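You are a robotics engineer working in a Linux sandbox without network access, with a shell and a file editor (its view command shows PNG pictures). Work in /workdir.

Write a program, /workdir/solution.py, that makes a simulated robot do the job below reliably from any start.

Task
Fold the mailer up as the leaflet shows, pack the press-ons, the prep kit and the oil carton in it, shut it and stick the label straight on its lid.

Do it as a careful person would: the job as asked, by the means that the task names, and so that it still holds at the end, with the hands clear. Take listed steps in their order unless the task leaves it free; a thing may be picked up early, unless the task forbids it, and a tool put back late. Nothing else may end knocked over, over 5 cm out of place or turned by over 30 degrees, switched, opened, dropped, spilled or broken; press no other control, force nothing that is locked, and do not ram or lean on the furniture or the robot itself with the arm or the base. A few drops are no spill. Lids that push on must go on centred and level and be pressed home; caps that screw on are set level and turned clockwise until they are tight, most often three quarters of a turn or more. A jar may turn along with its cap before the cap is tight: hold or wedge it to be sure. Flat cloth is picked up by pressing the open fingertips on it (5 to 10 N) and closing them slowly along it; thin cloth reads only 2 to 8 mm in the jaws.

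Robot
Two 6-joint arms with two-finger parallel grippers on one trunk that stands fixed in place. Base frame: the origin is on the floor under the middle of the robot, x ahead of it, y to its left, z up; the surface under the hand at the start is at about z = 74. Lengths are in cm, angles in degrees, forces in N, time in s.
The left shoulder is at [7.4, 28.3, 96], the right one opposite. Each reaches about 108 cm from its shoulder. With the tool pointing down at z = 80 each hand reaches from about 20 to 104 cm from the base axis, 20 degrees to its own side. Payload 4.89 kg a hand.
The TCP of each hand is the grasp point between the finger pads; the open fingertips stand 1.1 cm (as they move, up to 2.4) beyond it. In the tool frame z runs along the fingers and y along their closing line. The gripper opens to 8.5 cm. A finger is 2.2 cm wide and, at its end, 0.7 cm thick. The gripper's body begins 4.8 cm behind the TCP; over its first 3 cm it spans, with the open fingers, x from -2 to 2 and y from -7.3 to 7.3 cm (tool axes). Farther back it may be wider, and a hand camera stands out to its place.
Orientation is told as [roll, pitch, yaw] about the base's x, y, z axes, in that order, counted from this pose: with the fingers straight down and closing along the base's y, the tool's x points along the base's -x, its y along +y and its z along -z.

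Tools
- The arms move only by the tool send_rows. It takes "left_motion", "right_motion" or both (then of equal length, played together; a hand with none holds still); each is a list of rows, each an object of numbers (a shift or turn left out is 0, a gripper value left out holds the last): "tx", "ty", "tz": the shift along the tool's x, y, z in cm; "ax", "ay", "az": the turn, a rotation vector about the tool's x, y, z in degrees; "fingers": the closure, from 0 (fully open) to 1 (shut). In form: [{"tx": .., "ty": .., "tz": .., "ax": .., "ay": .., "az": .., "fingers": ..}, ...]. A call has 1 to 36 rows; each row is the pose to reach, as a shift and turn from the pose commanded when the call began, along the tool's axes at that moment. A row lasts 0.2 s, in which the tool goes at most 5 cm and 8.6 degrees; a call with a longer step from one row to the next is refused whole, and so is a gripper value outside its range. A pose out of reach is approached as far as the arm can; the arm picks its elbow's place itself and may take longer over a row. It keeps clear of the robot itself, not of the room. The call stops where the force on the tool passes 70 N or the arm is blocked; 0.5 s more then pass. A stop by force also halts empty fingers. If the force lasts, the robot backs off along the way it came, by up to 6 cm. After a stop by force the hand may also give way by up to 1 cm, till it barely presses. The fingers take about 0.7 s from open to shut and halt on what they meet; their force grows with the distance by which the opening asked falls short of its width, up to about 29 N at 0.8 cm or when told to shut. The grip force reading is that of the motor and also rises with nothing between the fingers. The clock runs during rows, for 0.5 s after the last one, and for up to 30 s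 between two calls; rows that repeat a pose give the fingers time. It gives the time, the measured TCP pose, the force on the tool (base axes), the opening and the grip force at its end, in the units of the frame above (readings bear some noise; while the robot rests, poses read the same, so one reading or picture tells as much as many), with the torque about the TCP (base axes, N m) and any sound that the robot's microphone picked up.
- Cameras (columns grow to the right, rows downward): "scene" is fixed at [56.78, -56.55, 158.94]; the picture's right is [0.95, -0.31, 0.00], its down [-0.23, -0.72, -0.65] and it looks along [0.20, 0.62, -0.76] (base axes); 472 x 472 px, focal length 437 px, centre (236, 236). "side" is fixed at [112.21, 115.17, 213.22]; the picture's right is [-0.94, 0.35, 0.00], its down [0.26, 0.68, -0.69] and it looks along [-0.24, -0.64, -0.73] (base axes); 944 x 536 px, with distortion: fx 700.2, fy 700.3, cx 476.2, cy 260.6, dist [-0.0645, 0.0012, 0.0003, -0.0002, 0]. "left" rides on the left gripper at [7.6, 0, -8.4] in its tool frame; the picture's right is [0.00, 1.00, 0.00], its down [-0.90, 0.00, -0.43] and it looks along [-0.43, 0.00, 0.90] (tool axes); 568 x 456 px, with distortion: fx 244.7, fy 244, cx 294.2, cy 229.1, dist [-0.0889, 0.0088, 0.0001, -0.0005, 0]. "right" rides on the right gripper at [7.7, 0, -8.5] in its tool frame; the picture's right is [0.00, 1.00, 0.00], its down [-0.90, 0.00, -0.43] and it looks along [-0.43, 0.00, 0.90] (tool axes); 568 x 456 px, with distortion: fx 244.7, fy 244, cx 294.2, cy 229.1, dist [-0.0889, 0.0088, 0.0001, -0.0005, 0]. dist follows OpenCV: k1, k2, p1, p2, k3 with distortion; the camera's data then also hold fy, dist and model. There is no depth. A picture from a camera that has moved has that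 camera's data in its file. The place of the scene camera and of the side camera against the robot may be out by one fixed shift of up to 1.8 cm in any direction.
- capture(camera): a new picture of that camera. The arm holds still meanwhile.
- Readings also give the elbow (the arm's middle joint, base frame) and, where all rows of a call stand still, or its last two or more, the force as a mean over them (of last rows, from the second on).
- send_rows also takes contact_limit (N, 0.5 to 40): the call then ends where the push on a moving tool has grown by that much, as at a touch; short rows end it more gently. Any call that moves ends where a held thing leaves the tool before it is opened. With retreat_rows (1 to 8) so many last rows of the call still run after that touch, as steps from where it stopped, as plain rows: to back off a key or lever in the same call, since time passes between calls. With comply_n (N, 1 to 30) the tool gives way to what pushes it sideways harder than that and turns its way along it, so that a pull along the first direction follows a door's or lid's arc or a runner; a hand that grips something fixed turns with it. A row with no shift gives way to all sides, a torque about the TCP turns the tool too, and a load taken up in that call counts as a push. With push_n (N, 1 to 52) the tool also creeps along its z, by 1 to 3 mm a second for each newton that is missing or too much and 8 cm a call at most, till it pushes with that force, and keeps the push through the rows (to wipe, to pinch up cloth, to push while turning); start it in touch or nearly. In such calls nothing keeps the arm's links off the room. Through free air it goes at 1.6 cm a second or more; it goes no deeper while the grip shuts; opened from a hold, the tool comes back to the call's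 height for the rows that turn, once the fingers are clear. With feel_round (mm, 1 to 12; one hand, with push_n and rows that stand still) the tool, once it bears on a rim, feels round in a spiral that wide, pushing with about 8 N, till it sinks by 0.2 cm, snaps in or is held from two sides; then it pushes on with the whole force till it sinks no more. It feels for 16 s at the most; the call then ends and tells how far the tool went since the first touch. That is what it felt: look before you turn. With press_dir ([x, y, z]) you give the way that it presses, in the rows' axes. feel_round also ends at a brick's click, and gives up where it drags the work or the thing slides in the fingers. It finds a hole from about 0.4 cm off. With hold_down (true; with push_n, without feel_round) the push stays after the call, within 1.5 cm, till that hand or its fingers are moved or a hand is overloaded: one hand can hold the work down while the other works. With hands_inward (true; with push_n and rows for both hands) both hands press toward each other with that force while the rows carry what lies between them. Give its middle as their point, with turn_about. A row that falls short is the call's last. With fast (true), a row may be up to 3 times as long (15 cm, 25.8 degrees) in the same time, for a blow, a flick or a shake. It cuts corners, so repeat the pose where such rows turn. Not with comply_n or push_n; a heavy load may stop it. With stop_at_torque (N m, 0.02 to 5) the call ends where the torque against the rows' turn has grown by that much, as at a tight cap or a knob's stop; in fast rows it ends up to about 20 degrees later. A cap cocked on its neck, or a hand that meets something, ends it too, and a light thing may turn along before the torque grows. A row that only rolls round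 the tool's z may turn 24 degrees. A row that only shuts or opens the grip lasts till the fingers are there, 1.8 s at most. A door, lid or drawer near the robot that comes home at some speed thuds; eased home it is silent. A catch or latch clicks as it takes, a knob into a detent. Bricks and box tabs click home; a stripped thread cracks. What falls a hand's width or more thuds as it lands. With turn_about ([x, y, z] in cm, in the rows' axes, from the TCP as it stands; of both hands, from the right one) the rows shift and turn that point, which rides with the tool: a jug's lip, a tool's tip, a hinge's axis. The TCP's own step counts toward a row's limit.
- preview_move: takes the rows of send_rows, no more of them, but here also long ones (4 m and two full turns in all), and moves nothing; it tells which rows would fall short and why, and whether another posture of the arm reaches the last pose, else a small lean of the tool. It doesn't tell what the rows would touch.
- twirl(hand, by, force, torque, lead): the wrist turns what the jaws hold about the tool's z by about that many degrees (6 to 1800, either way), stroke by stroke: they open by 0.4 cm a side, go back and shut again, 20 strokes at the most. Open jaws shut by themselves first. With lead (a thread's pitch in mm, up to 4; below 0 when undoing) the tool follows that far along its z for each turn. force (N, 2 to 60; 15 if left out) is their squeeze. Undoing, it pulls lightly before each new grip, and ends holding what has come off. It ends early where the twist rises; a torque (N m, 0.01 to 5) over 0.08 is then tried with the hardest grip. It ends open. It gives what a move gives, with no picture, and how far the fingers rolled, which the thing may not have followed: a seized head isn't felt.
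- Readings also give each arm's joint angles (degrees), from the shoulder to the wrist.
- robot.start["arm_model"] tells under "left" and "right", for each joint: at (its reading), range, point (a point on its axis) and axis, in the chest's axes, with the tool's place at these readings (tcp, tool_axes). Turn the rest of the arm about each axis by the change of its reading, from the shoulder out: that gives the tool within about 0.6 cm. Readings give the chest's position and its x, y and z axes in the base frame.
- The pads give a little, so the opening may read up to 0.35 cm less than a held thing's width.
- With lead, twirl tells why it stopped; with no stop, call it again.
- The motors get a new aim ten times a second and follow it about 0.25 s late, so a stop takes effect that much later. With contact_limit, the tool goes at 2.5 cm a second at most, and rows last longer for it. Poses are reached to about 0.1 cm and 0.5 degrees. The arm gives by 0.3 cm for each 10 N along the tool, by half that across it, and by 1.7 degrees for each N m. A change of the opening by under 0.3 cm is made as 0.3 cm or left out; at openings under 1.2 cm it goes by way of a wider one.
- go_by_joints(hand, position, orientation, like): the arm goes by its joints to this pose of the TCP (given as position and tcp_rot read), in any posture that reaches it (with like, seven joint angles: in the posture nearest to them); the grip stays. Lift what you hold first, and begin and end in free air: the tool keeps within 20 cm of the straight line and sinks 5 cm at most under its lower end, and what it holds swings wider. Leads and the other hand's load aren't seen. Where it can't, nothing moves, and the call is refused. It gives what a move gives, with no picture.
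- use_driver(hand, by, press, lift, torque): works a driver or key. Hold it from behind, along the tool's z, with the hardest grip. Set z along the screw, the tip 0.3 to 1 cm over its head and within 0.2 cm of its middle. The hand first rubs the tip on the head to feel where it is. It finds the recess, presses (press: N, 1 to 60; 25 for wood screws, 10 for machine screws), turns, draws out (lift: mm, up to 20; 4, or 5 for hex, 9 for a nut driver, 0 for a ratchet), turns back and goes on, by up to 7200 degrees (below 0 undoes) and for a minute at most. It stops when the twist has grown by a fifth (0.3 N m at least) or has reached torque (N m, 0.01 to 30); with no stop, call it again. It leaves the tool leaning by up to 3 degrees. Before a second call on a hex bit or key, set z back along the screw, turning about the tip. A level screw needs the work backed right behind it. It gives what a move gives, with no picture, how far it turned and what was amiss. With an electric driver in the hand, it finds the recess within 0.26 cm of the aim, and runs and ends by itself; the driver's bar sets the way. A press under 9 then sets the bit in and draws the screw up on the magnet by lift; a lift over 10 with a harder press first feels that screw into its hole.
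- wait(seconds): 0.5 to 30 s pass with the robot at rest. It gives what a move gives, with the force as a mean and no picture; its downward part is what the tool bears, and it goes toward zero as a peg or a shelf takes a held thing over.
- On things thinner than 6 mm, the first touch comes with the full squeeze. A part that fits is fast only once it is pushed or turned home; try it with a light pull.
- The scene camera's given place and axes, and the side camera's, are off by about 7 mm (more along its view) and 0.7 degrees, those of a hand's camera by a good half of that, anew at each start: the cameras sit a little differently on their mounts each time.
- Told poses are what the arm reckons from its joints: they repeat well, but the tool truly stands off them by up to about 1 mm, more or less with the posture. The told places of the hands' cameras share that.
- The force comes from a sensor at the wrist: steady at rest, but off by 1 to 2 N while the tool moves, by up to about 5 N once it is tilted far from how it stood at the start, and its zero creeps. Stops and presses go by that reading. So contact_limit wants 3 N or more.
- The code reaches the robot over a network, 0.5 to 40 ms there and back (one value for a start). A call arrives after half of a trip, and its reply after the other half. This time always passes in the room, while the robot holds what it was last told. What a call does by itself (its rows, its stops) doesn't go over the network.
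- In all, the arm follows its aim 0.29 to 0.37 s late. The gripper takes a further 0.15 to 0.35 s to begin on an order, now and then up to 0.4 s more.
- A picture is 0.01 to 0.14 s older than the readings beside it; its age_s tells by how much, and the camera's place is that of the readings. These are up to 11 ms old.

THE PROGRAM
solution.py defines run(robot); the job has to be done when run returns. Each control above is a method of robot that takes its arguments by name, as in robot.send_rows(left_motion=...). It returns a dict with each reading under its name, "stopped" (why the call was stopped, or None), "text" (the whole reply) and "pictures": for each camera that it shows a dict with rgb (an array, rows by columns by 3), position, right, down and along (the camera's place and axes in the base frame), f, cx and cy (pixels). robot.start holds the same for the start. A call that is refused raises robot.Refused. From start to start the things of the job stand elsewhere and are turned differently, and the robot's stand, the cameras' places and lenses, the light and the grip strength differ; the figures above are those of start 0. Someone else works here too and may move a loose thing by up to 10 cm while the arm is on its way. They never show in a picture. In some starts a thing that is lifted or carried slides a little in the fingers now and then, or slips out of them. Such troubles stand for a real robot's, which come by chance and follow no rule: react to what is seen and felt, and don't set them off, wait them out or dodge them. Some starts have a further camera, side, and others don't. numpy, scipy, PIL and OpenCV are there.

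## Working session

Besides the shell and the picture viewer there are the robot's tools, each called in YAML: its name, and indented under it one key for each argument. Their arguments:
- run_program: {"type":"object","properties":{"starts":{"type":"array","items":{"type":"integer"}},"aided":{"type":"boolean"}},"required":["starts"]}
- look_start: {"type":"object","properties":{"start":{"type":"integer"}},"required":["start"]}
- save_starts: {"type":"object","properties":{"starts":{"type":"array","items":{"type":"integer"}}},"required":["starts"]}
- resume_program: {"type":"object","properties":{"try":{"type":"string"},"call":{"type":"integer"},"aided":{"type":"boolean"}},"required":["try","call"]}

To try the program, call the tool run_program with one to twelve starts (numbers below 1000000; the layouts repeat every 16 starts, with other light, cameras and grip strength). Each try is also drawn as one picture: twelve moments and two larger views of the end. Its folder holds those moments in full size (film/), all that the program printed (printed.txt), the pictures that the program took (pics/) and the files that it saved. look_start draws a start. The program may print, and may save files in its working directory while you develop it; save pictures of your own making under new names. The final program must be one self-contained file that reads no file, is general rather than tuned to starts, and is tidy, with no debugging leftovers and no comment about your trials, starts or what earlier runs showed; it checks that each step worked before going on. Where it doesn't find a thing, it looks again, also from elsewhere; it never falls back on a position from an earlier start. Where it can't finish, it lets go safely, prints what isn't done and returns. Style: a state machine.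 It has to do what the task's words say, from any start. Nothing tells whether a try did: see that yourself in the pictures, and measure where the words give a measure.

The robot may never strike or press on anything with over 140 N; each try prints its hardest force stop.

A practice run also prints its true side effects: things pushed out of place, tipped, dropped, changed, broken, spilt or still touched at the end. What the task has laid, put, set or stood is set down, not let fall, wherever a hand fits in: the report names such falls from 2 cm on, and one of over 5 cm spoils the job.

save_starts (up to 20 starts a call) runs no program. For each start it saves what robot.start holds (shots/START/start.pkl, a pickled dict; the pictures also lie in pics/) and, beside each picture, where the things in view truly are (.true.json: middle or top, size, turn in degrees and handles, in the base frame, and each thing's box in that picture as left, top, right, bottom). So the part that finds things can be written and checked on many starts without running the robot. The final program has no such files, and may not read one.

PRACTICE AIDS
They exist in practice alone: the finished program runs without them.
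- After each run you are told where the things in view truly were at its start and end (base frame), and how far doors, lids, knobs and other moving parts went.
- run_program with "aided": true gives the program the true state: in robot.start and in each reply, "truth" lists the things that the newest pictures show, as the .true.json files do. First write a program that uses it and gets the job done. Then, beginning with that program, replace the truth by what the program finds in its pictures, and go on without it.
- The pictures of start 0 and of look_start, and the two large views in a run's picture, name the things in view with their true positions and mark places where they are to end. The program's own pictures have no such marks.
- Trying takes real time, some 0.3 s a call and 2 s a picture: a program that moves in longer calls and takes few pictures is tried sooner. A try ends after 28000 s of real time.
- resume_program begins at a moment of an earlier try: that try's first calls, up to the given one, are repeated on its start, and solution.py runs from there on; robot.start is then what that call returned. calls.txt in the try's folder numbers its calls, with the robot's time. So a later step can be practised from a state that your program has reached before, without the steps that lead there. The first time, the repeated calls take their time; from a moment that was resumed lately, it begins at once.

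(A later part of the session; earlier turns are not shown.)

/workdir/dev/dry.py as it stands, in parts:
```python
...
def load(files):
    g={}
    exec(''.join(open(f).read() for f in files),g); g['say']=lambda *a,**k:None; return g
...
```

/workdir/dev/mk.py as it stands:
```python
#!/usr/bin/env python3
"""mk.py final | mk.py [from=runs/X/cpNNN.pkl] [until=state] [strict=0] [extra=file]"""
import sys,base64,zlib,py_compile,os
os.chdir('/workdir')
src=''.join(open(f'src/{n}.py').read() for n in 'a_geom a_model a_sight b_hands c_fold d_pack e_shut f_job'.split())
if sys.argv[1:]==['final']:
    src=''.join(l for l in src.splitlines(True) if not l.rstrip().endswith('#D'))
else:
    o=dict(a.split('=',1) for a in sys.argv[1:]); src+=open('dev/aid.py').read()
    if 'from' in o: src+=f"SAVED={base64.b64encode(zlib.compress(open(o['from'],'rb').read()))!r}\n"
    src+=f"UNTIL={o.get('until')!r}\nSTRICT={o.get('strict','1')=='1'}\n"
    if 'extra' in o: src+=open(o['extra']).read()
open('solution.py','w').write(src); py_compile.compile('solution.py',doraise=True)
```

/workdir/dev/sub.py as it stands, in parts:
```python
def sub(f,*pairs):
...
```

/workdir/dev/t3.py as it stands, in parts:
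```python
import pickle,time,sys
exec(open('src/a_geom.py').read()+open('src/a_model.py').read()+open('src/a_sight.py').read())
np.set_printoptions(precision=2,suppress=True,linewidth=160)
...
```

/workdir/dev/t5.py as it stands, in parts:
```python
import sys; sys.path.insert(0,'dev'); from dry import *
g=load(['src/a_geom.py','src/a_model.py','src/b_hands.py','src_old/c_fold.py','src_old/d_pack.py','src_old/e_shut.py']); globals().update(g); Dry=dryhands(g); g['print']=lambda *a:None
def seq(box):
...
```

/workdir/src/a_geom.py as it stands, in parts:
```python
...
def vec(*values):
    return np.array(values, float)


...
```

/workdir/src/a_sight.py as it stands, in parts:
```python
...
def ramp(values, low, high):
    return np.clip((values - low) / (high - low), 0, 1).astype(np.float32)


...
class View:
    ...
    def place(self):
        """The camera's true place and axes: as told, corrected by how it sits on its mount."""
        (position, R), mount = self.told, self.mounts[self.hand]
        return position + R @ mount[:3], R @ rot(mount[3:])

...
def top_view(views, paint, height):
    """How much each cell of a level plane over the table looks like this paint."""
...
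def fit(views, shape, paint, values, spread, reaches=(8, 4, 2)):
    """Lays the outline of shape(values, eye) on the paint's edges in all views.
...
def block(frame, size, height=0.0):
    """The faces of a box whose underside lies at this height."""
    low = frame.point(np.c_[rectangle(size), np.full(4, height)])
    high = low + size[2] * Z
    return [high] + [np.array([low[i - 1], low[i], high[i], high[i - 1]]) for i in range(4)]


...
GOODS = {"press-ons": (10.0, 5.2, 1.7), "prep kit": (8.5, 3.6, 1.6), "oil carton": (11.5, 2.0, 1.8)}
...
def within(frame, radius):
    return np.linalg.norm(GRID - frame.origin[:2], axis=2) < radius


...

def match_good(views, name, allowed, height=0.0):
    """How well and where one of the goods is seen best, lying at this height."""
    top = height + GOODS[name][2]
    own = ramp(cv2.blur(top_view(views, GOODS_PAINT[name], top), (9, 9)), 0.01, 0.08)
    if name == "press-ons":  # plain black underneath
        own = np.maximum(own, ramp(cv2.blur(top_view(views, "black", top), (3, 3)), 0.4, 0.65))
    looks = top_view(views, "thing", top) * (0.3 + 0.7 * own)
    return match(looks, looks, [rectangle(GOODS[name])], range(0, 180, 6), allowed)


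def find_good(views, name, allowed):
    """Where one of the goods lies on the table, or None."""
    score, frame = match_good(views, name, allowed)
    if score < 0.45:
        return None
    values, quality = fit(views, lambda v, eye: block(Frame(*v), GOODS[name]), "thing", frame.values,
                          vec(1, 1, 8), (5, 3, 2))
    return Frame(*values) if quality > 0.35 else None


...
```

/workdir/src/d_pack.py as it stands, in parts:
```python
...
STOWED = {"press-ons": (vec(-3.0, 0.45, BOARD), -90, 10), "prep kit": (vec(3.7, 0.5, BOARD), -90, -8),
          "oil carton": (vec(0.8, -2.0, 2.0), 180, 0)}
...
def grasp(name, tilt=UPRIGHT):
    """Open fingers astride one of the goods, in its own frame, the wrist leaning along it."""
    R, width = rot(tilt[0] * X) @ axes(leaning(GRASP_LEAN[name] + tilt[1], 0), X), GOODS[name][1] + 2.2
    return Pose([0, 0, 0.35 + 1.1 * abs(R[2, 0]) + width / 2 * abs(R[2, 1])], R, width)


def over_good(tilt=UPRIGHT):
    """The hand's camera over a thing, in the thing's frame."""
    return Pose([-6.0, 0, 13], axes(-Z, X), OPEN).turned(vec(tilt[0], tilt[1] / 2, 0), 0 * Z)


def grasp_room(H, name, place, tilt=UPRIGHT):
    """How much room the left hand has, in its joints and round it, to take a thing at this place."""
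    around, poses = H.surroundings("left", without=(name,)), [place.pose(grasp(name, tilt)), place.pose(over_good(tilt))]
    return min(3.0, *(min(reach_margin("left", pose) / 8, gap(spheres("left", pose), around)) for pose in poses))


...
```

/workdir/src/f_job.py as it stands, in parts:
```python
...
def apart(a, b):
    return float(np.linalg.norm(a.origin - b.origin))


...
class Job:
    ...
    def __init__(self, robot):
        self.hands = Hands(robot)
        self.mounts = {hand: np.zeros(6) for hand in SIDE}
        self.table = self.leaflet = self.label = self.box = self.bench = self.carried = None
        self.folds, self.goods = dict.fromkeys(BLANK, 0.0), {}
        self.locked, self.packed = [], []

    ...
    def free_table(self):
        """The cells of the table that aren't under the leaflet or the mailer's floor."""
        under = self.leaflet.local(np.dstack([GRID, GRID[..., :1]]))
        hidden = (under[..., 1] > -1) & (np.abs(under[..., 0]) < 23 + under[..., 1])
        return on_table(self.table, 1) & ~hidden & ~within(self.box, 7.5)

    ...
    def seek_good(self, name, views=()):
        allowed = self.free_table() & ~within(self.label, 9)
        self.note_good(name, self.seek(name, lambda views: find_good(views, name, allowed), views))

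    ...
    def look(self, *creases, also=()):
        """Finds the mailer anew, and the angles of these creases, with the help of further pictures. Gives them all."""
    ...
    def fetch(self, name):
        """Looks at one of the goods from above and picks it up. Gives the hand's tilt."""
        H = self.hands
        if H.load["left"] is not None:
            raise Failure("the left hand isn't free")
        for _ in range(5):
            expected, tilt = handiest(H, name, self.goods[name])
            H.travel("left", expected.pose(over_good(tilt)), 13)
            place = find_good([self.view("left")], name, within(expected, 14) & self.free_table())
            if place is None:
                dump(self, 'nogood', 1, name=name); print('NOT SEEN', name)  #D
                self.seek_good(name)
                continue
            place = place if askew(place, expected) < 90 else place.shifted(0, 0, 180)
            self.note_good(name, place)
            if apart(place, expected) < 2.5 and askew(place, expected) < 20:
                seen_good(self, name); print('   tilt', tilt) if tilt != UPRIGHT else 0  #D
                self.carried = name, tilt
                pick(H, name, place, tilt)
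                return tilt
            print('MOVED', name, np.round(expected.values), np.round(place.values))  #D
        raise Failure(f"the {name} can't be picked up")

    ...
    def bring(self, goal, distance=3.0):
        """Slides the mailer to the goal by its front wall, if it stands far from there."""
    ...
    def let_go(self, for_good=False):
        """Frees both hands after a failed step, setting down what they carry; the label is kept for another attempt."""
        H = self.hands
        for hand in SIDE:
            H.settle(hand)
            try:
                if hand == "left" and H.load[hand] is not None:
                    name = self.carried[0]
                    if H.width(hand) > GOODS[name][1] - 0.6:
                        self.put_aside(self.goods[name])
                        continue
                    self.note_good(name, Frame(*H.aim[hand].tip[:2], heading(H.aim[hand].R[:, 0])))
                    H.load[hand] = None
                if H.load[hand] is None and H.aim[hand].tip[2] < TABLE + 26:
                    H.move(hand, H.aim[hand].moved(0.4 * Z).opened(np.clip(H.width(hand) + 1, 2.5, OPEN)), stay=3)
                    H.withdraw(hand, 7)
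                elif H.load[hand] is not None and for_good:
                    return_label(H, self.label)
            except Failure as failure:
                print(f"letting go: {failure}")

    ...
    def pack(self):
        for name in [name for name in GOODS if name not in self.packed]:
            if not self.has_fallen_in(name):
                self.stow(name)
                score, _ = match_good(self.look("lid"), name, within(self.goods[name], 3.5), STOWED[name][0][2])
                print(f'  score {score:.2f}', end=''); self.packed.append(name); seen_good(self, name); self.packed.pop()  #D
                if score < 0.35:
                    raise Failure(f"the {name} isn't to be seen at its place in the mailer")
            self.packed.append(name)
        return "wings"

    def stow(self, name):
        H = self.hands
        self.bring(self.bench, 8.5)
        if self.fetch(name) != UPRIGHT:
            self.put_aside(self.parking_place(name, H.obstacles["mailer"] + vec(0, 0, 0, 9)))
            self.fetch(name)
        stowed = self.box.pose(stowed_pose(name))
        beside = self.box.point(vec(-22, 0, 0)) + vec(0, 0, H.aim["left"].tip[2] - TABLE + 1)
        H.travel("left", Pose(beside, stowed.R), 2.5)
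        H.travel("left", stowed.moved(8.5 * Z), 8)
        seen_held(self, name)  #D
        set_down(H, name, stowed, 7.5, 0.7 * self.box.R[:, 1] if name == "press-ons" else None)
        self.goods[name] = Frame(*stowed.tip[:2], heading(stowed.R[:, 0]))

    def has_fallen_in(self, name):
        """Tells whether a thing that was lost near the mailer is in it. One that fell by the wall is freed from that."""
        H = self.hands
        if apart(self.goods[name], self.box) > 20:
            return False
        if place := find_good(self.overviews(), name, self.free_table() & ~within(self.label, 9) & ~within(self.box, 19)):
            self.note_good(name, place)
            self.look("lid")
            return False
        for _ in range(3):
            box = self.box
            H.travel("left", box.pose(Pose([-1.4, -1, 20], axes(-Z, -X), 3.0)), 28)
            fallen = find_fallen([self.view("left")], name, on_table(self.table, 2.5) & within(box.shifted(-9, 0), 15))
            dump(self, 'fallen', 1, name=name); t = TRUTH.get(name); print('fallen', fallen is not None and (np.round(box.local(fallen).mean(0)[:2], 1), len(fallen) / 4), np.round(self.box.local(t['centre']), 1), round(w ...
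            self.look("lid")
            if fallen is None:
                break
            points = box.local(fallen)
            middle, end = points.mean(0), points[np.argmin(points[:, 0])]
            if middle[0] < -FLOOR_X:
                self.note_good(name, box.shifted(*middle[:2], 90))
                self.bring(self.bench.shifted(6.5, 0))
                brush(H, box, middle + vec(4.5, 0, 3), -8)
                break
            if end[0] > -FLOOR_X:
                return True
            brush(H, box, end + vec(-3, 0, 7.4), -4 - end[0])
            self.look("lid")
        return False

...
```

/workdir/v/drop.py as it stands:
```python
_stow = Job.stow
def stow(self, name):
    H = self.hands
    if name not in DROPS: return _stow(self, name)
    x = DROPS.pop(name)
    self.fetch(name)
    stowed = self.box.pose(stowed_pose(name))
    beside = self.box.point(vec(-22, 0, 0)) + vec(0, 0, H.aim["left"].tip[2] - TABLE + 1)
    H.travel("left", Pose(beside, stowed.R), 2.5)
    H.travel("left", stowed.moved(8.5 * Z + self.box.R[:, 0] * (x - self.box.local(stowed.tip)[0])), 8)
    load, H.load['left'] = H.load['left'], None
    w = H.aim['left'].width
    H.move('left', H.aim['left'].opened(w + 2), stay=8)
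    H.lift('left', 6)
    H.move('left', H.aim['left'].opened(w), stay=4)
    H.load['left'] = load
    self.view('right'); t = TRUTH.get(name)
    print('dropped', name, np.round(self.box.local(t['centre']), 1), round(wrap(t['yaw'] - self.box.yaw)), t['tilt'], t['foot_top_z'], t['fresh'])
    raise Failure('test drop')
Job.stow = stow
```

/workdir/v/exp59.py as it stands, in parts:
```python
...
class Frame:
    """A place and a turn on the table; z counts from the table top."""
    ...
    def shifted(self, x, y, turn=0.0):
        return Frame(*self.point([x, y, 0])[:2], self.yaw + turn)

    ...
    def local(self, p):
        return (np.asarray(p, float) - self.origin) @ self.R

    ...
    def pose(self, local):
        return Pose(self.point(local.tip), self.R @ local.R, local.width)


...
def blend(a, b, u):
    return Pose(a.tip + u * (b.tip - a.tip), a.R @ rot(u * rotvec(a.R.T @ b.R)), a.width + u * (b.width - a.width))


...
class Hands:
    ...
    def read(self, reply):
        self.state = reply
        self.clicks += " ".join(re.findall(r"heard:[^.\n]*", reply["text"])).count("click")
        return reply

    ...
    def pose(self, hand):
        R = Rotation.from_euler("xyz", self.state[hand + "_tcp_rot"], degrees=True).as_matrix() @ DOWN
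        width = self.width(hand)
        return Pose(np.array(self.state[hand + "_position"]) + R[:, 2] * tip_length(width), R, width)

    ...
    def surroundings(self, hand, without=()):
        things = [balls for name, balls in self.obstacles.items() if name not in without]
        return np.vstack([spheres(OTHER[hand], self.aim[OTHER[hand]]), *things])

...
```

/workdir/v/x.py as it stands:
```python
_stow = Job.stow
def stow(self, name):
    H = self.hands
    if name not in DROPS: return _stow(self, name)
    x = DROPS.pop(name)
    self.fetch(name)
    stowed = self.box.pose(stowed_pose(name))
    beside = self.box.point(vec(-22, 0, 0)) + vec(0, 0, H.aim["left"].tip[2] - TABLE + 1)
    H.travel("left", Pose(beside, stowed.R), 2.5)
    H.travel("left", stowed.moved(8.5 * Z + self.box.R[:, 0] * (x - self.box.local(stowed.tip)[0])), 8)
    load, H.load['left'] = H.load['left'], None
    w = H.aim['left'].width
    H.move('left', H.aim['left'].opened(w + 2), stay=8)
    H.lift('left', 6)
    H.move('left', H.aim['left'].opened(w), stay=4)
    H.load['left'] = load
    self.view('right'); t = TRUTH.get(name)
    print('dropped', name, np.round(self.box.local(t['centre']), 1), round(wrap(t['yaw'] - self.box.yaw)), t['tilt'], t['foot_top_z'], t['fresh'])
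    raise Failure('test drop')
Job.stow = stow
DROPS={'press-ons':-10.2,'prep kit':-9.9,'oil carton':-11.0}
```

```bash
cd /workdir; cp -r src v/src_bak2; cat dev/sub.py; cat v/t3.py; python - <<'E'
exec(open('dev/sub.py').read())
sub('a_sight.py',
('''def match_good(views, name, allowed, height=0.0):
    """How well and where one of the goods is seen best, lying at this height."""''',
'''def match_good(views, name, allowed, height=0.0, overturned=False):
    """How well and where one of the goods is seen best, lying at this height."""'''),
('''    if name == "press-ons":  # plain black underneath
        own = np.maximum(own, ramp(cv2.blur(top_view(views, "black", top), (3, 3)), 0.4, 0.65))
''','''    if overturned and name == "press-ons":  # plain black underneath
        own = ramp(cv2.blur(top_view(views, "black", top), (3, 3)), 0.4, 0.65)
'''),
('''def find_good(views, name, allowed):
    """Where one of the goods lies on the table, or None."""
    score, frame = match_good(views, name, allowed)
    if score < 0.45:
        return None
    values, quality = fit(views, lambda v, eye: block(Frame(*v), GOODS[name]), "thing", frame.values,
                          vec(1, 1, 8), (5, 3, 2))
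    return Frame(*values) if quality > 0.35 else None
''','''def find_good(views, name, allowed, dropped=False):
    """Where one of the goods lies on the table, or None. One that was dropped may lie face down."""
    for overturned in (False, True)[:1 + dropped]:
        score, frame = match_good(views, name, allowed, 0.0, overturned)
        if score > 0.45:
            values, quality = fit(views, lambda v, eye: block(Frame(*v), GOODS[name]), "thing", frame.values,
                                  vec(1, 1, 8), (5, 3, 2))
            if quality > 0.35:
                return Frame(*values)
    return None
'''))
sub('d_pack.py',
('''    around, poses = H.surroundings("left", without=(name,)), [place.pose(grasp(name, tilt)), place.pose(over_good(tilt))]
''','''    around, low, high = H.surroundings("left", without=(name,)), place.pose(grasp(name, tilt)), place.pose(over_good(tilt))
    poses = [low, blend(low, high, 0.5), high]
'''))
sub('f_job.py',
("self.locked, self.packed = [], []","self.locked, self.packed, self.dropped = [], [], []"),
("lambda views: find_good(views, name, allowed), views))","lambda views: find_good(views, name, allowed, name in self.dropped), views))"),
('''name, within(expected, 14) & self.free_table())''','''name, within(expected, 14) & self.free_table(), name in self.dropped)'''),
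('''                    H.load[hand] = None
                if H.load''','''                    self.dropped.append(name)
                    H.load[hand] = None
                if H.load'''),
('''                score, _ = match_good(self.look("lid"), name, within(self.goods[name], 3.5), STOWED[name][0][2])
''','''                views, (x, y, z) = self.look("lid"), STOWED[name][0]
                score, _ = match_good(views, name, within(self.box.shifted(x, y), 3.5), z)
'''),
('''    def stow(self, name):
        H = self.hands
        self.bring(self.bench, 8.5)
''','''    def make_way(self, name):
        """Brings the mailer to the bench, or as far right of it as the hand needs to take a thing that lies close by."""
        self.bring(self.bench.shifted(np.clip(24 + self.bench.local(self.goods[name].origin)[0], 0, 11), 0), 4.0)

    def stow(self, name):
        H = self.hands
        self.make_way(name)
'''),
("self.bring(self.bench.shifted(6.5, 0))","self.make_way(name)"),
)
E
cat src/a_model.py; cat src/c_fold.py | head -120
```

```text
def sub(f,*pairs):
    f='/workdir/src/'+f if '/' not in f else f
    s=open(f).read()
    for p in pairs:
        if len(p)==3:
            a,e,b=p; assert s.count(a)==1,(f,a,s.count(a)); i=s.index(a); j=s.index(e,i+1); s=s[:i]+b+s[j:]
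        else:
            a,b=p; assert s.count(a)==1,(f,a,s.count(a)); s=s.replace(a,b)
    open(f,'w').write(s)
exec(open('/workdir/dev/ld.py').read())
res=[]
for f in sorted(glob.glob('/workdir/runs/056_*/all*.pkl')+glob.glob('/workdir/runs/049_*/all*.pkl')):
    d=D(f); V=d['views'][:6]; T=d['truth']; t=T['press-ons']; F=Frame(*t['centre'][:2],t['yaw'])
    tb=find_table(V[:2]); lf=find_leaflet(V,tb)
    under=lf.local(np.dstack([GRID,GRID[...,:1]])); hidden=(under[...,1]>-1)&(np.abs(under[...,0])<23+under[...,1])
    ok=on_table(tb,1)&~hidden&~within(d['B'],7.5)&~within(Frame(*T['label']['centre'][:2],0),9)
    s,_=match_good(V[2:],'press-ons',ok&within(F,3)); s2,p=match_good(V[2:],'press-ons',ok&~within(F,7))
    res.append(f"{f.split('/')[-2][-3:]}:{s:.2f}/{s2:.2f}")
print(*res)


# ---------------------------------------------------------------- the mailer's shape
# Its frame: x to the right, y to the back, the origin under the middle of its floor.

BOARD = 0.3
FLOOR_X, FLOOR_Y = 9.33, 5.87
WALL, LID, TUCK = 6.5, 11.47, 5.95
EAR_X, WING_X = 9.0, 8.2
LID_Y = FLOOR_Y + WALL
TUCK_Y = LID_Y + LID


def oblong(x0, x1, y0, y1):
    return [(x0, y0), (x1, y0), (x1, y1), (x0, y1)]


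def cut_blank():
    """Each panel's parent, a point on its crease, the way it reaches from there, and its flat outline."""
    tuck = [(7.7, TUCK_Y), (7.7, 27.7), (7.1, 29.1), (5.6, TUCK_Y + TUCK)]
    blank = {"floor": (None, (0, 0), Y, oblong(-FLOOR_X, FLOOR_X, -FLOOR_Y, FLOOR_Y)),
             "front": ("floor", (0, -FLOOR_Y), -Y, oblong(-EAR_X, EAR_X, -LID_Y, -FLOOR_Y)),
             "back": ("floor", (0, FLOOR_Y), Y, oblong(-EAR_X, EAR_X, FLOOR_Y, LID_Y)),
             "lid": ("back", (0, LID_Y), Y, oblong(-WING_X, WING_X, LID_Y, TUCK_Y)),
             "tuck": ("lid", (0, TUCK_Y), Y, tuck + [(-x, y) for x, y in tuck[::-1]])}
    ear = [(EAR_X, 6.15), (14.1, 6.15), (14.5, 6.5), (14.5, 10.55), (12, 11.95), (EAR_X, 12.15)]
    wing = [(WING_X, 12.65), (9.5, 13.05), (11, 14), (12.5, 15.7), (13.75, 17.7), (13.75, 21.3), (WING_X, 23.3)]
    for side, s in (("left", -1), ("right", 1)):
        parts = {"front ear": ("front", EAR_X, [(x, -y) for x, y in ear]), "back ear": ("back", EAR_X, ear),
                 "wing": ("lid", WING_X, wing), "outer": ("floor", FLOOR_X, oblong(FLOOR_X, 15.84, -6.05, 6.05)),
                 "top": (side + " outer", 15.84, oblong(15.84, 16.51, -5.85, 5.85)),
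                 "inner": (side + " top", 16.51, [(16.51, -5.65), (22.85, -5.35), (22.85, 5.35), (16.51, 5.65)])}
        for name, (parent, x, outline) in parts.items():
            blank[f"{side} {name}"] = (parent, (s * x, 0), s * X, [(s * x, y) for x, y in outline])
    return blank


BLANK = cut_blank()
OUTLINES = {name: np.c_[outline, np.full(len(outline), BOARD / 2)] for name, (*_, outline) in BLANK.items()}


def fold(folds):
    """Each panel's turn and shift in the mailer's frame, with the creases at these angles."""
    placed = {}
    for name, (parent, crease, away, _) in BLANK.items():
        R, shift = placed.get(parent, (np.eye(3), np.zeros(3)))
        if folds.get(name):
            turn, at = rot(folds[name] * vec(away[1], -away[0], 0)), vec(*crease, BOARD / 2)
            R, shift = R @ turn, shift + R @ (at - turn @ at)
        placed[name] = R, shift
    return placed


def panels(frame, folds):
    """Each panel's corners in the base frame."""
    return {name: frame.point(OUTLINES[name] @ R.T + shift) for name, (R, shift) in fold(folds).items()}


def cover(corners, spacing=2.0, radius=0.5):
    """Spheres spread over a convex panel."""
    middle, points = corners.mean(0), []
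    for a, b in zip(corners, np.roll(corners, -1, 0)):
        rim = np.linspace(a, b, 2 + int(np.linalg.norm(b - a) / spacing))[:-1]
        points += [middle + u * (rim - middle) for u in (1.0, 0.7, 0.35)]
    points = np.vstack(points + [middle])
    return np.c_[points, np.full(len(points), radius)]


def mailer_spheres(frame, folds):
    points = np.vstack([cover(corners) for corners in panels(frame, folds).values()])
    return points[points[:, 2] > TABLE + 1]


# ---------------------------------------------------------------- folding
# `side` is -1 for the mailer's left, where the left hand works, and 1 for its right;
# `end` is -1 for its front and 1 for its back.

PIVOT = vec(0, 5, 0)
FLAT_BLANK = np.vstack([cover(corners, 4.0) for corners in OUTLINES.values()])
FOLLOWING = 0.6  # the share of the fingers' way that the dragged blank makes
DRAG_SPOTS = [(0, -9), (0, 9), (0, 18), (0, 26.5), (12.5, 0), (-12.5, 0), (19.5, 0), (-19.5, 0)]


def wall_up(end, angle):
    """The way up along a wall that is folded by this angle."""
    return vec(0, end * cos(angle), sin(angle))


def wall_out(end, angle):
    return vec(0, end * sin(angle), -cos(angle))


def wall_point(end, angle, x, up):
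    return vec(x, end * FLOOR_Y, BOARD / 2) + up * wall_up(end, angle)


def from_side(side, lean):
    """Tool axes for a hand that leans out to this side, its camera to the front."""
    return axes(leaning(lean, 90 - 90 * side), -Y)


def against(point, out, R):
    """Shut fingers whose tips touch a panel's face at `point` of its middle plane; `out` is the face's normal."""
    pose = Pose(point, R)
    return pose.moved(out * (BOARD / 2 + pose.reach(out)))


def on_card(pose):
    return pose.moved(Z * (TABLE + BOARD + pose.reach(Z) - pose.tip[2]))


def come_down(H, hand, rest, force=4.0):
    """Lowers the fingertips on what should bear them at the pose `rest`."""
    H.travel(hand, rest.moved(1.0 * Z), 14)
    if not H.touch(hand, rest.moved(-1.0 * Z), force):
        raise Failure(f"the {hand} hand met nothing to press on")


def pin(H, hand, pose, force):
    come_down(H, hand, on_card(pose))
    H.hold_down(hand, force)


def plan_turn(box, goal, obstacles):
    """The frames by which the flat blank gets to the goal with the least brushing against other things."""
    start, end = (vec(*frame.point(PIVOT)[:2], frame.yaw) for frame in (box, goal))
    short, ways = wrap(goal.yaw - box.yaw), []
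    for turn in (short, short - 360 * np.sign(short)):
        change = vec(*(end - start)[:2], turn)
        for stages in ([(1, 1, 1)], [(1, 1, 0), (0, 0, 1)], [(0, 1, 0), (1, 0, 0), (0, 0, 1)],
                       [(1, 0, 0), (0, 1, 0), (0, 0, 1)], [(0, 1, 0), (1, 0, 1)]):
            way = [start]
            for part in change * stages:
                n = int(np.ceil(max(np.linalg.norm(part[:2]) / 2.0, abs(part[2]) / 6.0)))
                way += [way[-1] + part * i / n for i in range(1, n + 1)]
            way = [Frame(*values).shifted(*-PIVOT[:2]) for values in way]
            brushing = sum(max(0.0, 1.5 - gap(frame.spheres(FLAT_BLANK), obstacles)) for frame in way)
            ways.append((brushing + 0.3 * len(way), way))
    return min(ways, key=lambda option: option[0])[1]


def drag(H, way, near_edge):
    """Presses both hands on the flat blank and draws it along as much of the way as they can follow."""
    tracks = {}
    for hand, s in SIDE.items():
        R, around = axes(leaning(30, 115 * s), Z), np.vstack([H.obstacles["feeder"], H.obstacles["leaflet"]])
        for spot in DRAG_SPOTS:
            tracks[hand, spot] = []
            for frame in way:
                pose = on_card(Pose(frame.point([*spot, 0]), R))
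                if pose.tip[0] < near_edge + 3 or reach_margin(hand, pose) < 6 or H.clearance(hand, pose, around) < 2:
                    break
                tracks[hand, spot].append(pose)
    options = []
    for a, b in itertools.permutations(DRAG_SPOTS, 2):
        apart = [left.tip[1] - right.tip[1] for left, right in zip(tracks["left", a], tracks["right", b])]
        count = next((i for i, distance in enumerate(apart) if distance < 15), len(apart))
        if count > 1 and np.hypot(*np.subtract(a, b)) > 20:
            options.append((count, min(apart[:count]), {"left": a, "right": b}))
    if not options:
        raise Failure("the hands can't both reach the blank")
    count, _, spots = max(options, key=lambda option: option[:2])
    for hand in SIDE:
        come_down(H, hand, tracks[hand, spots[hand]][0])
    ways = {hand: tracks[hand, spots[hand]][:count] for hand in SIDE}
    ways = {hand: [pose.moved(H.aim[hand].tip - way[0].tip) for pose in way] for hand, way in ways.items()}
    down = [float(v) for v in H.aim["left"].R.T @ -Z]
    H.move_both({hand: way[0] for hand, way in ways.items()}, stay=3, push_n=12, press_dir=down)
    ways = {hand: [pose.moved(H.aim[hand].tip - way[0].tip) for pose in way] for hand, way in ways.items()}
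    H.move_both(ways, step=1.0, push_n=12, press_dir=down)
    say(H, f'dragged {count}/{len(way)} {spots}', None, 'lr')  #D
    H.move_both({hand: H.aim[hand].moved(3 * Z) for hand in SIDE}, step=1.5)
    return way[int(FOLLOWING * count)]


def raise_front_wall(H, box, angle):
    """Bends the front wall up from `angle` and well past upright, so that it springs back to stand.

    While it is flat it has to jut out over the table's edge, for the fingers to get below its cut edge.
    """
    x, ramp_axes, R = 3.5, axes(leaning(20, -90), -Y), axes(-Z, -Y)
    at_edge = Pose(wall_point(-1, angle, x, WALL) + ramp_axes @ vec(1.1, 0, 2.2), ramp_axes)
    pin(H, "left", box.pose(Pose([2, 3, 0], axes(leaning(45, 150), Z))), 26)
    H.travel("right", box.pose(at_edge.moved(vec(0, -2, 3.5))), 14)
    if H.touch("right", box.pose(at_edge.moved(-2 * Y)), 6.0, 0.5):
        raise Failure("the fingers can't get below the front wall's edge")
    if not H.touch("right", box.pose(at_edge.moved(1.0 * Y))):
        raise Failure("the fingers missed the front wall's edge")
    say(H, 'edge', box, 'r', 'fw')  #D
    for low in np.arange(angle, 45, 10):
        shift = box.R @ (WALL * (wall_up(-1, low + 10) - wall_up(-1, low)))
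```

```bash
cd /workdir; python - <<'E'
exec(open('dev/sub.py').read())
sub('f_job.py',("np.clip(24 + self.bench.local(self.goods[name].origin)[0], 0, 11)","np.clip(24 - apart(self.goods[name], self.bench), 0, 11)"))
E
grep -n "bring(" v/src_bak1/f_job.py; (cat v/drop.py; echo "DROPS={'prep kit':-9.9,'oil carton':-11}") > v/x.py; python dev/mk.py from=runs/049_start48/cp215.pkl until=wings strict=0 extra=v/x.py; sed -n 120,308p src/c_fold.py
```

```text
181:    def bring(self, goal, distance=3.0):
279:            self.bring(self.open_place())
296:                self.bring(self.bench)
312:                self.bring(self.bench)
333:        self.bring(self.bench, 4.0)
361:                self.bring(self.bench, 4.0)
374:            self.bring(self.bench, 4.0)
        shift = box.R @ (WALL * (wall_up(-1, low + 10) - wall_up(-1, low)))
        H.push("right", -box.R @ wall_up(-1, low), 10, H.aim["right"].moved(shift), step=0.2)
        say(H, 'edge up', box, 'r', 'fw')  #D
    way = [against(wall_point(-1, a, x, (4.6 if a == 90 else 4.2) - sin(a - 90)), wall_out(-1, a), R)
           for a in range(90, 131, 10)]
    H.move("right", [box.pose(pose) for pose in way], step=0.6, stay=25)
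    say(H, 'over', box, 'r', 'fw lfe rfe')  #D
    H.glide("right", box.pose(way[1]), box.pose(Pose([x, -11, 5.5], R)), step=1.5)
    H.lift("left", 3)


def wall_pinch(x, angle, lean, camera):
    """Fingers astride the front wall, leaning along it by `lean`, the camera to the side `camera`."""
    up = wall_up(-1, angle)
    return Pose(wall_point(-1, angle, x, 3.7), axes(-cos(lean) * up - sin(lean) * X, camera * X), 3.0)


def take_card(H, hand, pose):
    """Comes astride a panel and pinches it."""
    H.travel(hand, pose.back(5.5), 14)
    if H.touch(hand, pose, 8.0, 0.5):
        raise Failure(f"the {hand} hand ran into something instead of coming astride the card")
    if not 0.12 < H.grip(hand, 0) < 0.6:
        raise Failure(f"the {hand} hand has no card between its fingers")


def leave_card(H, hand):
    H.grip(hand, 2.5)
    H.withdraw(hand, 6)


def slide(H, hand, box, goal, pinch):
    """Slides the mailer over the table by its pinched front wall."""
    held, turn = pinch.opened(0), wrap(goal.yaw - box.yaw)
    shares = np.linspace(0, 1, 2 + int(abs(turn) / 10))
    way = [Frame(*(box.origin + u * (goal.origin - box.origin))[:2], box.yaw + u * turn) for u in shares]
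    H.move(hand, [frame.pose(held.moved(0.5 * Z)) for frame in way] + [goal.pose(held)], step=1.5, turn=5)


def rolled(pinch, side, angle, span):
    """The pinch that lifts this side of the mailer by rolling it about its other end, `span` from the middle."""
    return pinch.opened(0).turned(-side * angle * Y, vec(-side * span, 0, 0))


def pin_right_side(H, box):
    pin(H, "right", box.pose(Pose([18.0, -1.0, 0], axes(leaning(45, 0), Z), 5.0)), 30)


def raise_back_wall(H, box, front):
    """Gets a finger under the tuck and swings the lid up, which folds the back wall."""
    R, pinch = from_side(-1, 55), wall_pinch(2.5, front, 20, -1)

    def behind_tuck(angles):
        return [box.pose(Pose(wall_point(1, a, -7.7, 19.6) + 1.25 * wall_out(1, a), R).back(-2.1)) for a in angles]

    take_card(H, "right", box.pose(pinch))
    H.move("right", box.pose(rolled(pinch, -1, 11, 23)), step=1.0)
    H.travel("left", box.pose(Pose([-10.6, 25.4, 1.4], R)), 14)
    H.move("left", box.pose(Pose([-5.6, 25.4, 1.4], R)), step=1.5)
    H.move("right", box.pose(rolled(pinch, -1, 1, 23)), step=1.0)
    leave_card(H, "right")
    pin(H, "right", box.pose(Pose([-2, 0, 0], from_side(1, 35))), 25)
    say(H, 'pinned', box, 'lr')  #D
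    H.move("left", behind_tuck(np.linspace(14, 78, 10)), step=1.2, stay=10)
    H.move("left", behind_tuck(np.linspace(70, 35, 5)), step=2.0)
    H.lift("right", 3)
    H.withdraw("right", 10)
    pin_right_side(H, box)
    H.move("left", behind_tuck(np.linspace(40, 126, 14)), step=1.5, stay=25)
    say(H, 'stage2', box, 'l')  #D
    H.move("left", behind_tuck(np.linspace(120, 60, 7)), step=2.0)
    H.withdraw("left", 12)


def overfold_back_wall(H, box, start):
    """Presses the leaning back wall far over while the right hand pins the blank, so that it stays upright."""
    def behind(angle):
        up, out = wall_up(1, angle), wall_out(1, angle)
        along = X - np.interp(angle, [70, 150], [0.55, 0.1]) * up - np.interp(angle, [70, 150], [0.32, 0.8]) * out
        return box.pose(against(wall_point(1, angle, -6.0, 4.6), out, axes(along, out)))

    aside = box.R @ (-11 * X)
    H.travel("left", behind(start).moved(aside), 14)
    H.move("left", behind(start), step=2.0)
    H.move("left", [behind(a) for a in np.linspace(start, 162, 12)], step=0.6, turn=6, stay=25)
    say(H, 'overfold', box, 'l')  #D
    H.move("left", [behind(a) for a in np.linspace(162, 76, 9)], step=1.5)
    H.glide("left", H.aim["left"].moved(aside))
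    H.lift("right", 3)
    H.withdraw("right", 8)


def steady_front_wall(H, hand, box, angle):
    """Pinches the front wall on the hand's own side and holds it upright. Gives that pinch."""
    s = SIDE[hand]
    take_card(H, hand, box.pose(wall_pinch(-4.5 * s, angle, -35 * s, s)))
    pinch = wall_pinch(-4.5 * s, 90, -35 * s, s).opened(0)
    H.move(hand, box.pose(pinch), step=0.6, turn=4)
    return pinch


def behind_flap(side, end, wall, x, up, angle):
    """A fingertip behind a flap that is folded by `angle` and hinged `x` out and `up` on a wall folded by `wall`."""
    along = side * cos(angle) * X - sin(angle) * wall_out(end, wall)
    out = side * sin(angle) * X + cos(angle) * wall_out(end, wall)
    return against(wall_point(end, wall, side * x, up) + 3.8 * along, out, from_side(side, 55))


def fold_flap(H, hand, box, end, wall, x, up):
    """Swings an ear or a wing far in with one fingertip, so that it springs back to a right angle."""
    def behind(angles):
        return [box.pose(behind_flap(-SIDE[hand], end, wall, x, up, angle)) for angle in angles]

    start = behind([0])[0].moved(2.6 * end * box.R[:, 1])
    H.travel(hand, start.back(6), 12)
    H.move(hand, start, step=2.0)
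    H.move(hand, behind(np.linspace(0, 158, 16)), step=0.8, stay=25)
    say(H, 'flap', box, hand[0])  #D
    H.move(hand, behind(np.linspace(140, 65, 6)), step=1.5)
    H.withdraw(hand, 8)


def beside_panel(side):
    """Fingertips on the table next to the flat side panel's end."""
    return Pose([side * 25.0, -0.5, 1.0], from_side(side, 50))


def astride_side(side, inner, outer, z, lean=0):
    """Fingers astride a side wall, at these distances from the mailer's middle."""
    return Pose([side * (inner + outer) / 2, -0.5 + lean / 14, z], axes(leaning(lean, -90), -Y), outer - inner)


def roll_side(H, hand, box, pinch, span):
    """Raises a side panel from below and rolls it over the ears, while the other hand holds the front wall."""
    holder, side = OTHER[hand], -SIDE[hand]
    out = side * X

    def rising(angle):
        along, under = cos(angle) * out + sin(angle) * Z, sin(angle) * out - cos(angle) * Z
        return against(vec(side * FLOOR_X, -0.5, BOARD / 2) + 11.8 * along, under, from_side(side, 50))

    def rolling(angle, lean, width):
        along, face = cos(angle) * Z - sin(angle) * out, sin(angle) * Z + cos(angle) * out
        crease = vec(side * np.interp(angle, [0, 60], [9.33, 8.8]), -0.5, 6.75)
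        finger = against(crease + np.interp(angle, [0, 90], [5.0, 4.2]) * along, face, from_side(side, lean))
        return Pose(finger.tip + (width / 2) * (cos(lean) * out - sin(lean) * Z), finger.R, width)

    H.move(holder, box.pose(rolled(pinch, side, np.degrees(4.0 / (23 + span)), span)), step=1.0)
    H.travel(hand, box.pose(beside_panel(side)), 12)
    H.move(hand, box.pose(beside_panel(side).moved(-4 * out)), step=1.5)
    H.move(holder, box.pose(pinch), step=1.0)
    H.move(hand, [box.pose(rising(a)) for a in (15, 30, 45, 60, 70, 80, 90)], step=1.2)
    say(H, 'rise', box, hand[0])  #D
    way = [rolling(*p) for p in ((15, 42, 0), (30, 34, 1.5), (45, 25, 3), (60, 16, 4.5), (75, 8, 5.5), (90, 0, 5.5))]
    H.move(hand, [box.pose(pose) for pose in way], step=0.6, turn=4)


def catch_side(H, hand, box):
    """Takes up a side panel that has been rolled and has sprung back: one finger rights it, the other rolls it again."""
    side = -SIDE[hand]

    def spanning(x, z, lean, width):
        return box.pose(Pose([side * (x - width / 2 * cos(lean)), -0.5, z + width / 2 * sin(lean)], from_side(side, lean), width))

    H.travel(hand, spanning(19, 3.5, 50, 8.3), 14)
    H.move(hand, [spanning(*p) for p in ((14, 3.5, 50, 8.3), (9.7, 5, 45, 8), (9.8, 5.5, 20, 6))], step=0.6, turn=4)


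def lock_side(H, hand, box):
    """Squeezes the rolled side wall together and presses it down. Tells whether its tabs clicked into the floor."""
    side, clicks = -SIDE[hand], H.clicks
    way = [astride_side(side, *p) for p in ((5.0, 10.3, 5.6), (5.4, 9.8, 4.6), (5.7, 9.6, 3.4, 15), (5.8, 9.6, 2.1, 32))]
    H.move(hand, [box.pose(pose) for pose in way], step=0.6, turn=4, stay=2)
    say(H, 'roll', box, hand[0])  #D
    for attempt in range(3):
        for inner, outer, z in ((6.8, 9.6, 1.8), (7.7, 9.6, 1.8), (9.1, 9.1, 2.0 + 0.4 * attempt)):
            H.move(hand, box.pose(astride_side(side, inner, outer, z, 32)), step=0.1, stay=4)
        say(H, 'closed', box, hand[0], 'riw rwt row liw lwt low')  #D
        if H.width(hand) < 0.6:
            raise Failure(f"the {hand} side wall isn't between the fingers")
        if H.width(hand) < 1.2:
            H.push(hand, -Z, 42, stay=10)
            H.push(hand, -Z, 34, H.aim[hand].opened(1.7), stay=10)
            say(H, 'press', box, hand[0], 'riw rwt row liw lwt low')  #D
        H.move(hand, box.pose(astride_side(side, 7.5, 10.5, 2.4, 32)), step=0.3, stay=3)
        if H.clicks >= clicks + 2:
            break
    H.withdraw(hand, 7)
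    return H.clicks >= clicks + 2
```

resume_program:
  try: "049_start48"
  call: 215
  aided: true

```text
start 48: the program ran to its end; ended at 769 s after 143 calls; force stops 0; side effects: none; picture: runs/061_start48/film.png
truly, at the start (base frame, cm): mailer middle [74.9, 5.5, 74.1], turned -108.0 degrees; press-ons middle [65.2, 43.6, 74.8], turned 152.0 degrees; mailer inside top [75.2, 5.3, 74.3], turned -108.0 degrees; prep kit middle [92.0, 29.4, 74.8], turned 131.0 degrees; oil carton middle [70.0, 31.4, 74.9], turned 37.0 degrees; label middle [89.5, -34.0, 81.5], turned -123.0 degrees; mailer right front ear middle [62.7, -2.8, 74.1], turned to -0.0 degrees (shut 90.0, open 0.0); mailer right inner wall middle [68.8, -13.3, 74.1], turned to 0.0 degrees (shut 90.0, open 0.0); mailer right wall top middle [69.9, -10.0, 74.1], turned to 0.0 degrees (shut 90.0, open 0.0); mailer right outer wall middle [71.0, -6.5, 74.1], turned to -0.0 degrees (shut 90.0, open 0.0); mailer front wall middle [66.2, 8.2, 74.1], turned to 0.0 degrees (shut 90.0, open 0.0); mailer right back ear middle [79.9, -8.4, 74.1], turned to 0.0 degrees (shut 90.0, open 0.0); mailer back wall middle [83.6, 2.6, 74.1], turned to -0.0 degrees (shut 90.0, open 0.0); mailer left front ear middle [69.8, 19.3, 74.1], turned to -0.0 degrees (shut 90.0, open 0.0); mailer right lid wing middle [88.9, -10.2, 74.1], turned to 0.0 degrees (shut 90.0, open 0.0); mailer left inner wall middle [80.9, 24.2, 74.1], turned to 0.0 degrees (shut 90.0, open 0.0)
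truly, at the end (base frame, cm): mailer middle [64.8, -10.7, 74.1], turned -90.0 degrees; press-ons middle [65.6, -7.7, 75.1], turned 180.0 degrees; mailer inside top [65.2, -10.7, 74.3], turned -90.0 degrees; prep kit middle [65.1, -14.4, 75.1], turned 0.0 degrees; oil carton middle [62.9, -11.1, 76.9], turned 89.0 degrees; label middle [89.5, -34.0, 81.5], turned -123.0 degrees; mailer left lid wing middle [70.9, -0.1, 86.5], turned to 0.0 degrees (shut 90.0, open 0.0); mailer right lid wing middle [70.8, -21.3, 86.4], turned to 0.8 degrees (shut 90.0, open 0.0); mailer tuck flap middle [70.9, -10.7, 95.0], turned to 0.2 degrees (shut 90.0, open 0.0); mailer lid middle [70.8, -10.7, 86.4], turned to 0.2 degrees (shut 90.0, open 0.0); mailer left wall top middle [64.9, -1.7, 80.7], turned to 88.9 degrees (shut 90.0, open 0.0); mailer right wall top middle [64.8, -19.7, 80.6], turned to 93.2 degrees (shut 90.0, open 0.0); mailer left outer wall middle [64.9, -1.4, 77.4], turned to 89.6 degrees (shut 90.0, open 0.0); mailer left inner wall middle [64.9, -2.1, 77.5], turned to 90.4 degrees (shut 90.0, open 0.0); mailer right outer wall middle [64.8, -20.1, 77.4], turned to 89.6 degrees (shut 90.0, open 0.0); mailer right inner wall middle [64.8, -19.4, 77.4], turned to 86.1 degrees (shut 90.0, open 0.0)
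truly, parts that move: mailer right front ear turns from 90 (shut) to 0 (open) degrees: -0 at the start, -0 to 89.5 on the way, 89.5 at the end; mailer right inner wall turns from 90 (shut) to 0 (open) degrees: 0 at the start, 0 to 86.1 on the way, 86.1 at the end; mailer right wall top turns from 90 (shut) to 0 (open) degrees: 0 at the start, 0 to 93.3 on the way, 93.2 at the end; mailer right outer wall turns from 90 (shut) to 0 (open) degrees: -0 at the start, -0 to 89.6 on the way, 89.6 at the end; mailer front wall turns from 90 (shut) to 0 (open) degrees: 0 at the start, 0 to 90 on the way, 89.9 at the end; mailer right back ear turns from 90 (shut) to 0 (open) degrees: 0 at the start, 0 to 89.5 on the way, 89.5 at the end; mailer back wall turns from 90 (shut) to 0 (open) degrees: -0 at the start, -0 to 89.4 on the way, 89.4 at the end; mailer left front ear turns from 90 (shut) to 0 (open) degrees: -0 at the start, -0 to 89.5 on the way, 89.5 at the end
c246 dropped prep kit [-12.3   0.3   0.8] 89 180 [74.0, 75.6] True
c246 pack: test drop
c265 fallen (array([-12. ,   0.2]), 29.5) [-12.3   0.3   0.8] 89 180 [74.0, 75.6] True
c312 dropped oil carton [-12.  -2.   5.] 0 51 [74.0, 84.1] True
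c312 pack: test drop
c331 fallen (array([-11.3,  -2.2]), 19.0) [-12.  -2.   5.] 0 51 [74.0, 84.1] True
c340 MOVED oil carton [ 63.   0. 180.] [63.  3. 92.]
```

```bash
cd /workdir; (cat v/drop.py; echo "DROPS={'press-ons':-8.6,'prep kit':-7.0,'oil carton':-8.5}") > v/x.py; python dev/mk.py from=runs/049_start48/cp215.pkl strict=0 extra=v/x.py; cat src/e_shut.py
```

```text
# ---------------------------------------------------------------- shutting

def lid_point(lid, x, along):
    return wall_point(1, 90, x, WALL) + along * wall_up(1, 90 + lid)


def tuck_point(lid, tuck, x, along):
    return lid_point(lid, x, LID) + along * wall_up(1, 90 + lid + tuck)


def tuck_pinch(hand, lid, tuck):
    """Fingers astride the tuck of the open lid, leaning towards the hand's own side."""
    s, up = SIDE[hand], wall_up(1, 90 + lid + tuck)
    return Pose(tuck_point(lid, tuck, -s * 1.0, 3.0), axes(-cos(35) * up + s * sin(35) * X, s * X), 3.0)


def steady_lid(H, hand, box, lid, tuck):
    """Pinches the tuck and holds the lid upright."""
    take_card(H, hand, box.pose(tuck_pinch(hand, lid, tuck)))
    H.move(hand, box.pose(tuck_pinch(hand, 0, tuck).opened(0)), step=0.6, turn=4)


def hold_box(H, box):
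    """Keeps the right hand pressing on top of the right side wall."""
    rest = box.pose(Pose([8.9, -1.0, 7.5], axes(leaning(66, 15), -Y)))
    H.travel("right", rest.moved(box.R @ vec(3, 0, 1.2)))
    H.move("right", rest.moved(1.0 * Z))
    if not H.touch("right", rest.moved(-0.8 * Z), 5):
        raise Failure("the right hand missed the side wall")
    H.hold_down("right", 20)


def bend_tuck(H, box, lid, tuck):
    def bent(angles):
        return [box.pose(tuck_pinch("left", 0, a).opened(0)) for a in angles]

    steady_lid(H, "left", box, lid, tuck)
    H.move("left", bent(np.linspace(tuck, 82, 15)), step=1.5, turn=6, stay=10)
    H.move("left", bent(np.linspace(76, 46, 6)), step=1.5, turn=6)
    leave_card(H, "left")


def tuck_in(H, box, lid, tuck):
    """Clamps lid and tuck between the open fingers, leads the tuck in behind the front wall and presses the lid home."""
    x = -1.0

    def clamping(lid, tuck, off=0.0):
        upper = lid_point(lid, x, LID - 3.3) + BOARD / 2 * wall_out(1, 90 + lid)
        lower = tuck_point(lid, tuck, x, 3.3) + (BOARD / 2 + off) * wall_out(1, 90 + lid + tuck)
        lean, width = max(lid + tuck / 2 - 90, -10), np.linalg.norm(upper - lower)
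        return box.pose(Pose(lower + width / 2 * vec(0, cos(lean), sin(lean)), axes(leaning(lean, -90), -X), width))

    def pressing(lid):
        lean, width = np.interp(lid, [68, 90], [33, 10]), np.interp(lid, [68, 76], [4.4, 6.5])
        upper = lid_point(lid, x, LID - np.interp(lid, [68, 90], [3.3, 2.0])) + BOARD / 2 * wall_out(1, 90 + lid)
        return box.pose(Pose(upper - width / 2 * vec(0, cos(lean), sin(lean)), axes(leaning(lean, -90), -X), width))

    stages = [(0, 70), (12, 82), (26, 92), (36, 108), (46, 119), (56, 119), (62, 116), (68, 110)]
    stages = [(lid, tuck)] + [stage for stage in stages if stage[0] > lid - 8 and stage[1] > tuck]
    H.travel("left", clamping(lid, tuck, 2.5), 28)
    way = [clamping(*angles) for a, b in zip(stages, stages[1:]) for angles in np.linspace(a, b, 5)[1:]]
    H.move("left", way, step=0.6, turn=5)
    say(H, 'clamped', box, 'l', 'lid tf llw rlw')  #D
    H.move("left", [pressing(a) for a in (70, 73, 76, 80, 84, 87)], step=0.4, turn=4)
    H.push("left", -Z, 10, stay=25)
    say(H, 'pressed', box, 'l', 'lid tf llw rlw')  #D
    down = H.pose("left").tip[2] < pressing(90).tip[2]
    H.lift("left", 5, 0.7)
    if not down:
        raise Failure("the lid doesn't go all the way down")


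# ---------------------------------------------------------------- labelling

LID_TOP = 6.72
LABEL_PLACE = vec(2.5, 0, LID_TOP)
LABEL_HOLD = axes(leaning(55, -90), X)
LABEL_FREE, LABEL_SLOPE = 6.85, 40.0


def feeder_spheres(label):
    body = [(x, y + FEEDER_BEHIND, z, 2.3) for x in (-2.8, 0, 2.8) for y in (-3, 0, 3) for z in (0.3, 2.6)]
    body = vec(*body, *((x, y, LABEL_Z - 0.8, 1.4) for x in (-2, 0, 2) for y in (-3, -1, 1, 3, 5)))
    return label.spheres(body)


def over_label(label):
    return label.pose(Pose([0, -6, 15], axes(leaning(35, -90), X), OPEN))


def at_feeder(label, y, height, width):
    """Fingers at the label's free end, as flat as the arm can hold them."""
    for lean in (55, 50, 45, 40, 35):
        R = axes(leaning(lean, -90), X)
        if reach_margin("right", label.pose(Pose([0, -7, LABEL_Z], R, 3.0))) > -0.5:
            break
    return label.pose(Pose([0, y, LABEL_Z + height], R, width))


def peel_label(H, label):
    """Pinches the label's free end and lifts it off the feeder."""
    H.glide("right", at_feeder(label, -7.5, 2, 3.0), at_feeder(label, -7, 0, 3.0), step=2.5)
    if H.touch("right", at_feeder(label, -2.6, 0, 3.0), 5.0, 0.5):
        raise Failure("the fingers ran into the feeder")
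    H.move("right", [at_feeder(label, -2.6, height, width) for height, width in ((0.2, 2), (0.5, 1), (0.8, 0))], stay=5)
    say(H, 'pinched', label, 'r', 'none')  #D
    H.move("right", at_feeder(label, -2.6, 7.5, 0), step=0.6)
    H.load["right"] = vec(*([x, 0, z, 1.5] for x in (-2, 2) for z in (1.5, 3.5, 5.5)))


def return_label(H, label):
    """Lays the label back on the feeder."""
    H.travel("right", at_feeder(label, -2.6, 7.5, 0), 15)
    H.load["right"] = None
    way = [(-2.6, 0.8, 0), (-2.6, 0.2, 2), (-2.6, 0, 3), (-7.5, 0, 3)]
    H.move("right", [at_feeder(label, *values) for values in way], step=0.3)
    H.withdraw("right", 6)


def held_label(hand, values):
    """The part of the label that stands out of the fingers: shifted across and along, skewed, and sloping."""
    across, along, skew, slope = values
    outline = vec(*((x, 0, z) for x, z in oblong(-LABEL[0] / 2, LABEL[0] / 2, 0.3 - along, LABEL_FREE)))
    outline = (outline @ rot(skew * Y).T + [across, 0, along]) @ rot((35 - slope) * X).T
    return [hand.tip + outline @ hand.R.T]


def find_held_label(views, hand):
    """How the label lies in the fingers: shifted across and along, and skewed; or None."""
    covers = overlap(views, "white", "pink")
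    values, _ = climb(lambda v: covers(held_label(hand, v)), [0, 0, 0, LABEL_SLOPE], [0.6, 0.6, 6, 0], 2)
    values, quality = fit(views, lambda v, eye: held_label(hand, v), "white", values, vec(0.5, 0.5, 6, 3), (8, 4, 2))
    LAST['quality'], LAST['values'] = quality, values  #D
    return values[:3] if quality > 0.4 else None


def laying(box, slope, held=(0, 0, 0), lift=0.0):
    """The hand's pose with the label's far edge at its place on the lid and the label rising from there."""
    across, along, skew = held
    grip = LABEL_PLACE + vec(0, LABEL[1] / 2 + 0.15, lift) + LABEL_FREE * vec(0, -cos(slope), sin(slope))
    R = LABEL_HOLD @ rot(-skew * Y)
    return box.pose(Pose(grip - R @ vec(across, 0, along), R))


def dabbing(box, y):
    R = axes(leaning(40, 180), Z)
    return box.pose(Pose(LABEL_PLACE + vec(0.84, y, 0.73), R))


def stick_label(H, box, held):
    """Lays the label down from its far edge on, holds it there, lets go of it and presses it on all along."""
    H.move("right", [laying(box, LABEL_SLOPE, held, 1.4)] + [laying(box, a, held) for a in (40, 30, 18, 8)], step=0.3)
    H.load["right"] = None
    come_down(H, "left", dabbing(box, 2.8))
    H.hold_down("left", 8)
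    hold = H.aim["right"]
    up = hold.R[:, 1] * np.sign(hold.R[2, 1])
    H.move("right", [Pose(hold.tip + width / 2 * up, hold.R, width) for width in (0.7, 1.4, 2.0)], stay=4)
    H.move("right", H.aim["right"].moved(-5 * box.R[:, 1]), step=0.25)
    H.withdraw("right", 8)
    for y in (1.3, -0.2, -1.7, -3.4, 3.6):
        H.move("left", [H.aim["left"].moved(2 * Z), dabbing(box, y).moved(1.7 * Z), dabbing(box, y).moved(0.6 * Z)], step=1.0)
        H.touch("left", dabbing(box, y).moved(-0.8 * Z))
        H.push("left", -Z, 8, stay=3)
    H.lift("left", 3)
    H.withdraw("left", 8)
```

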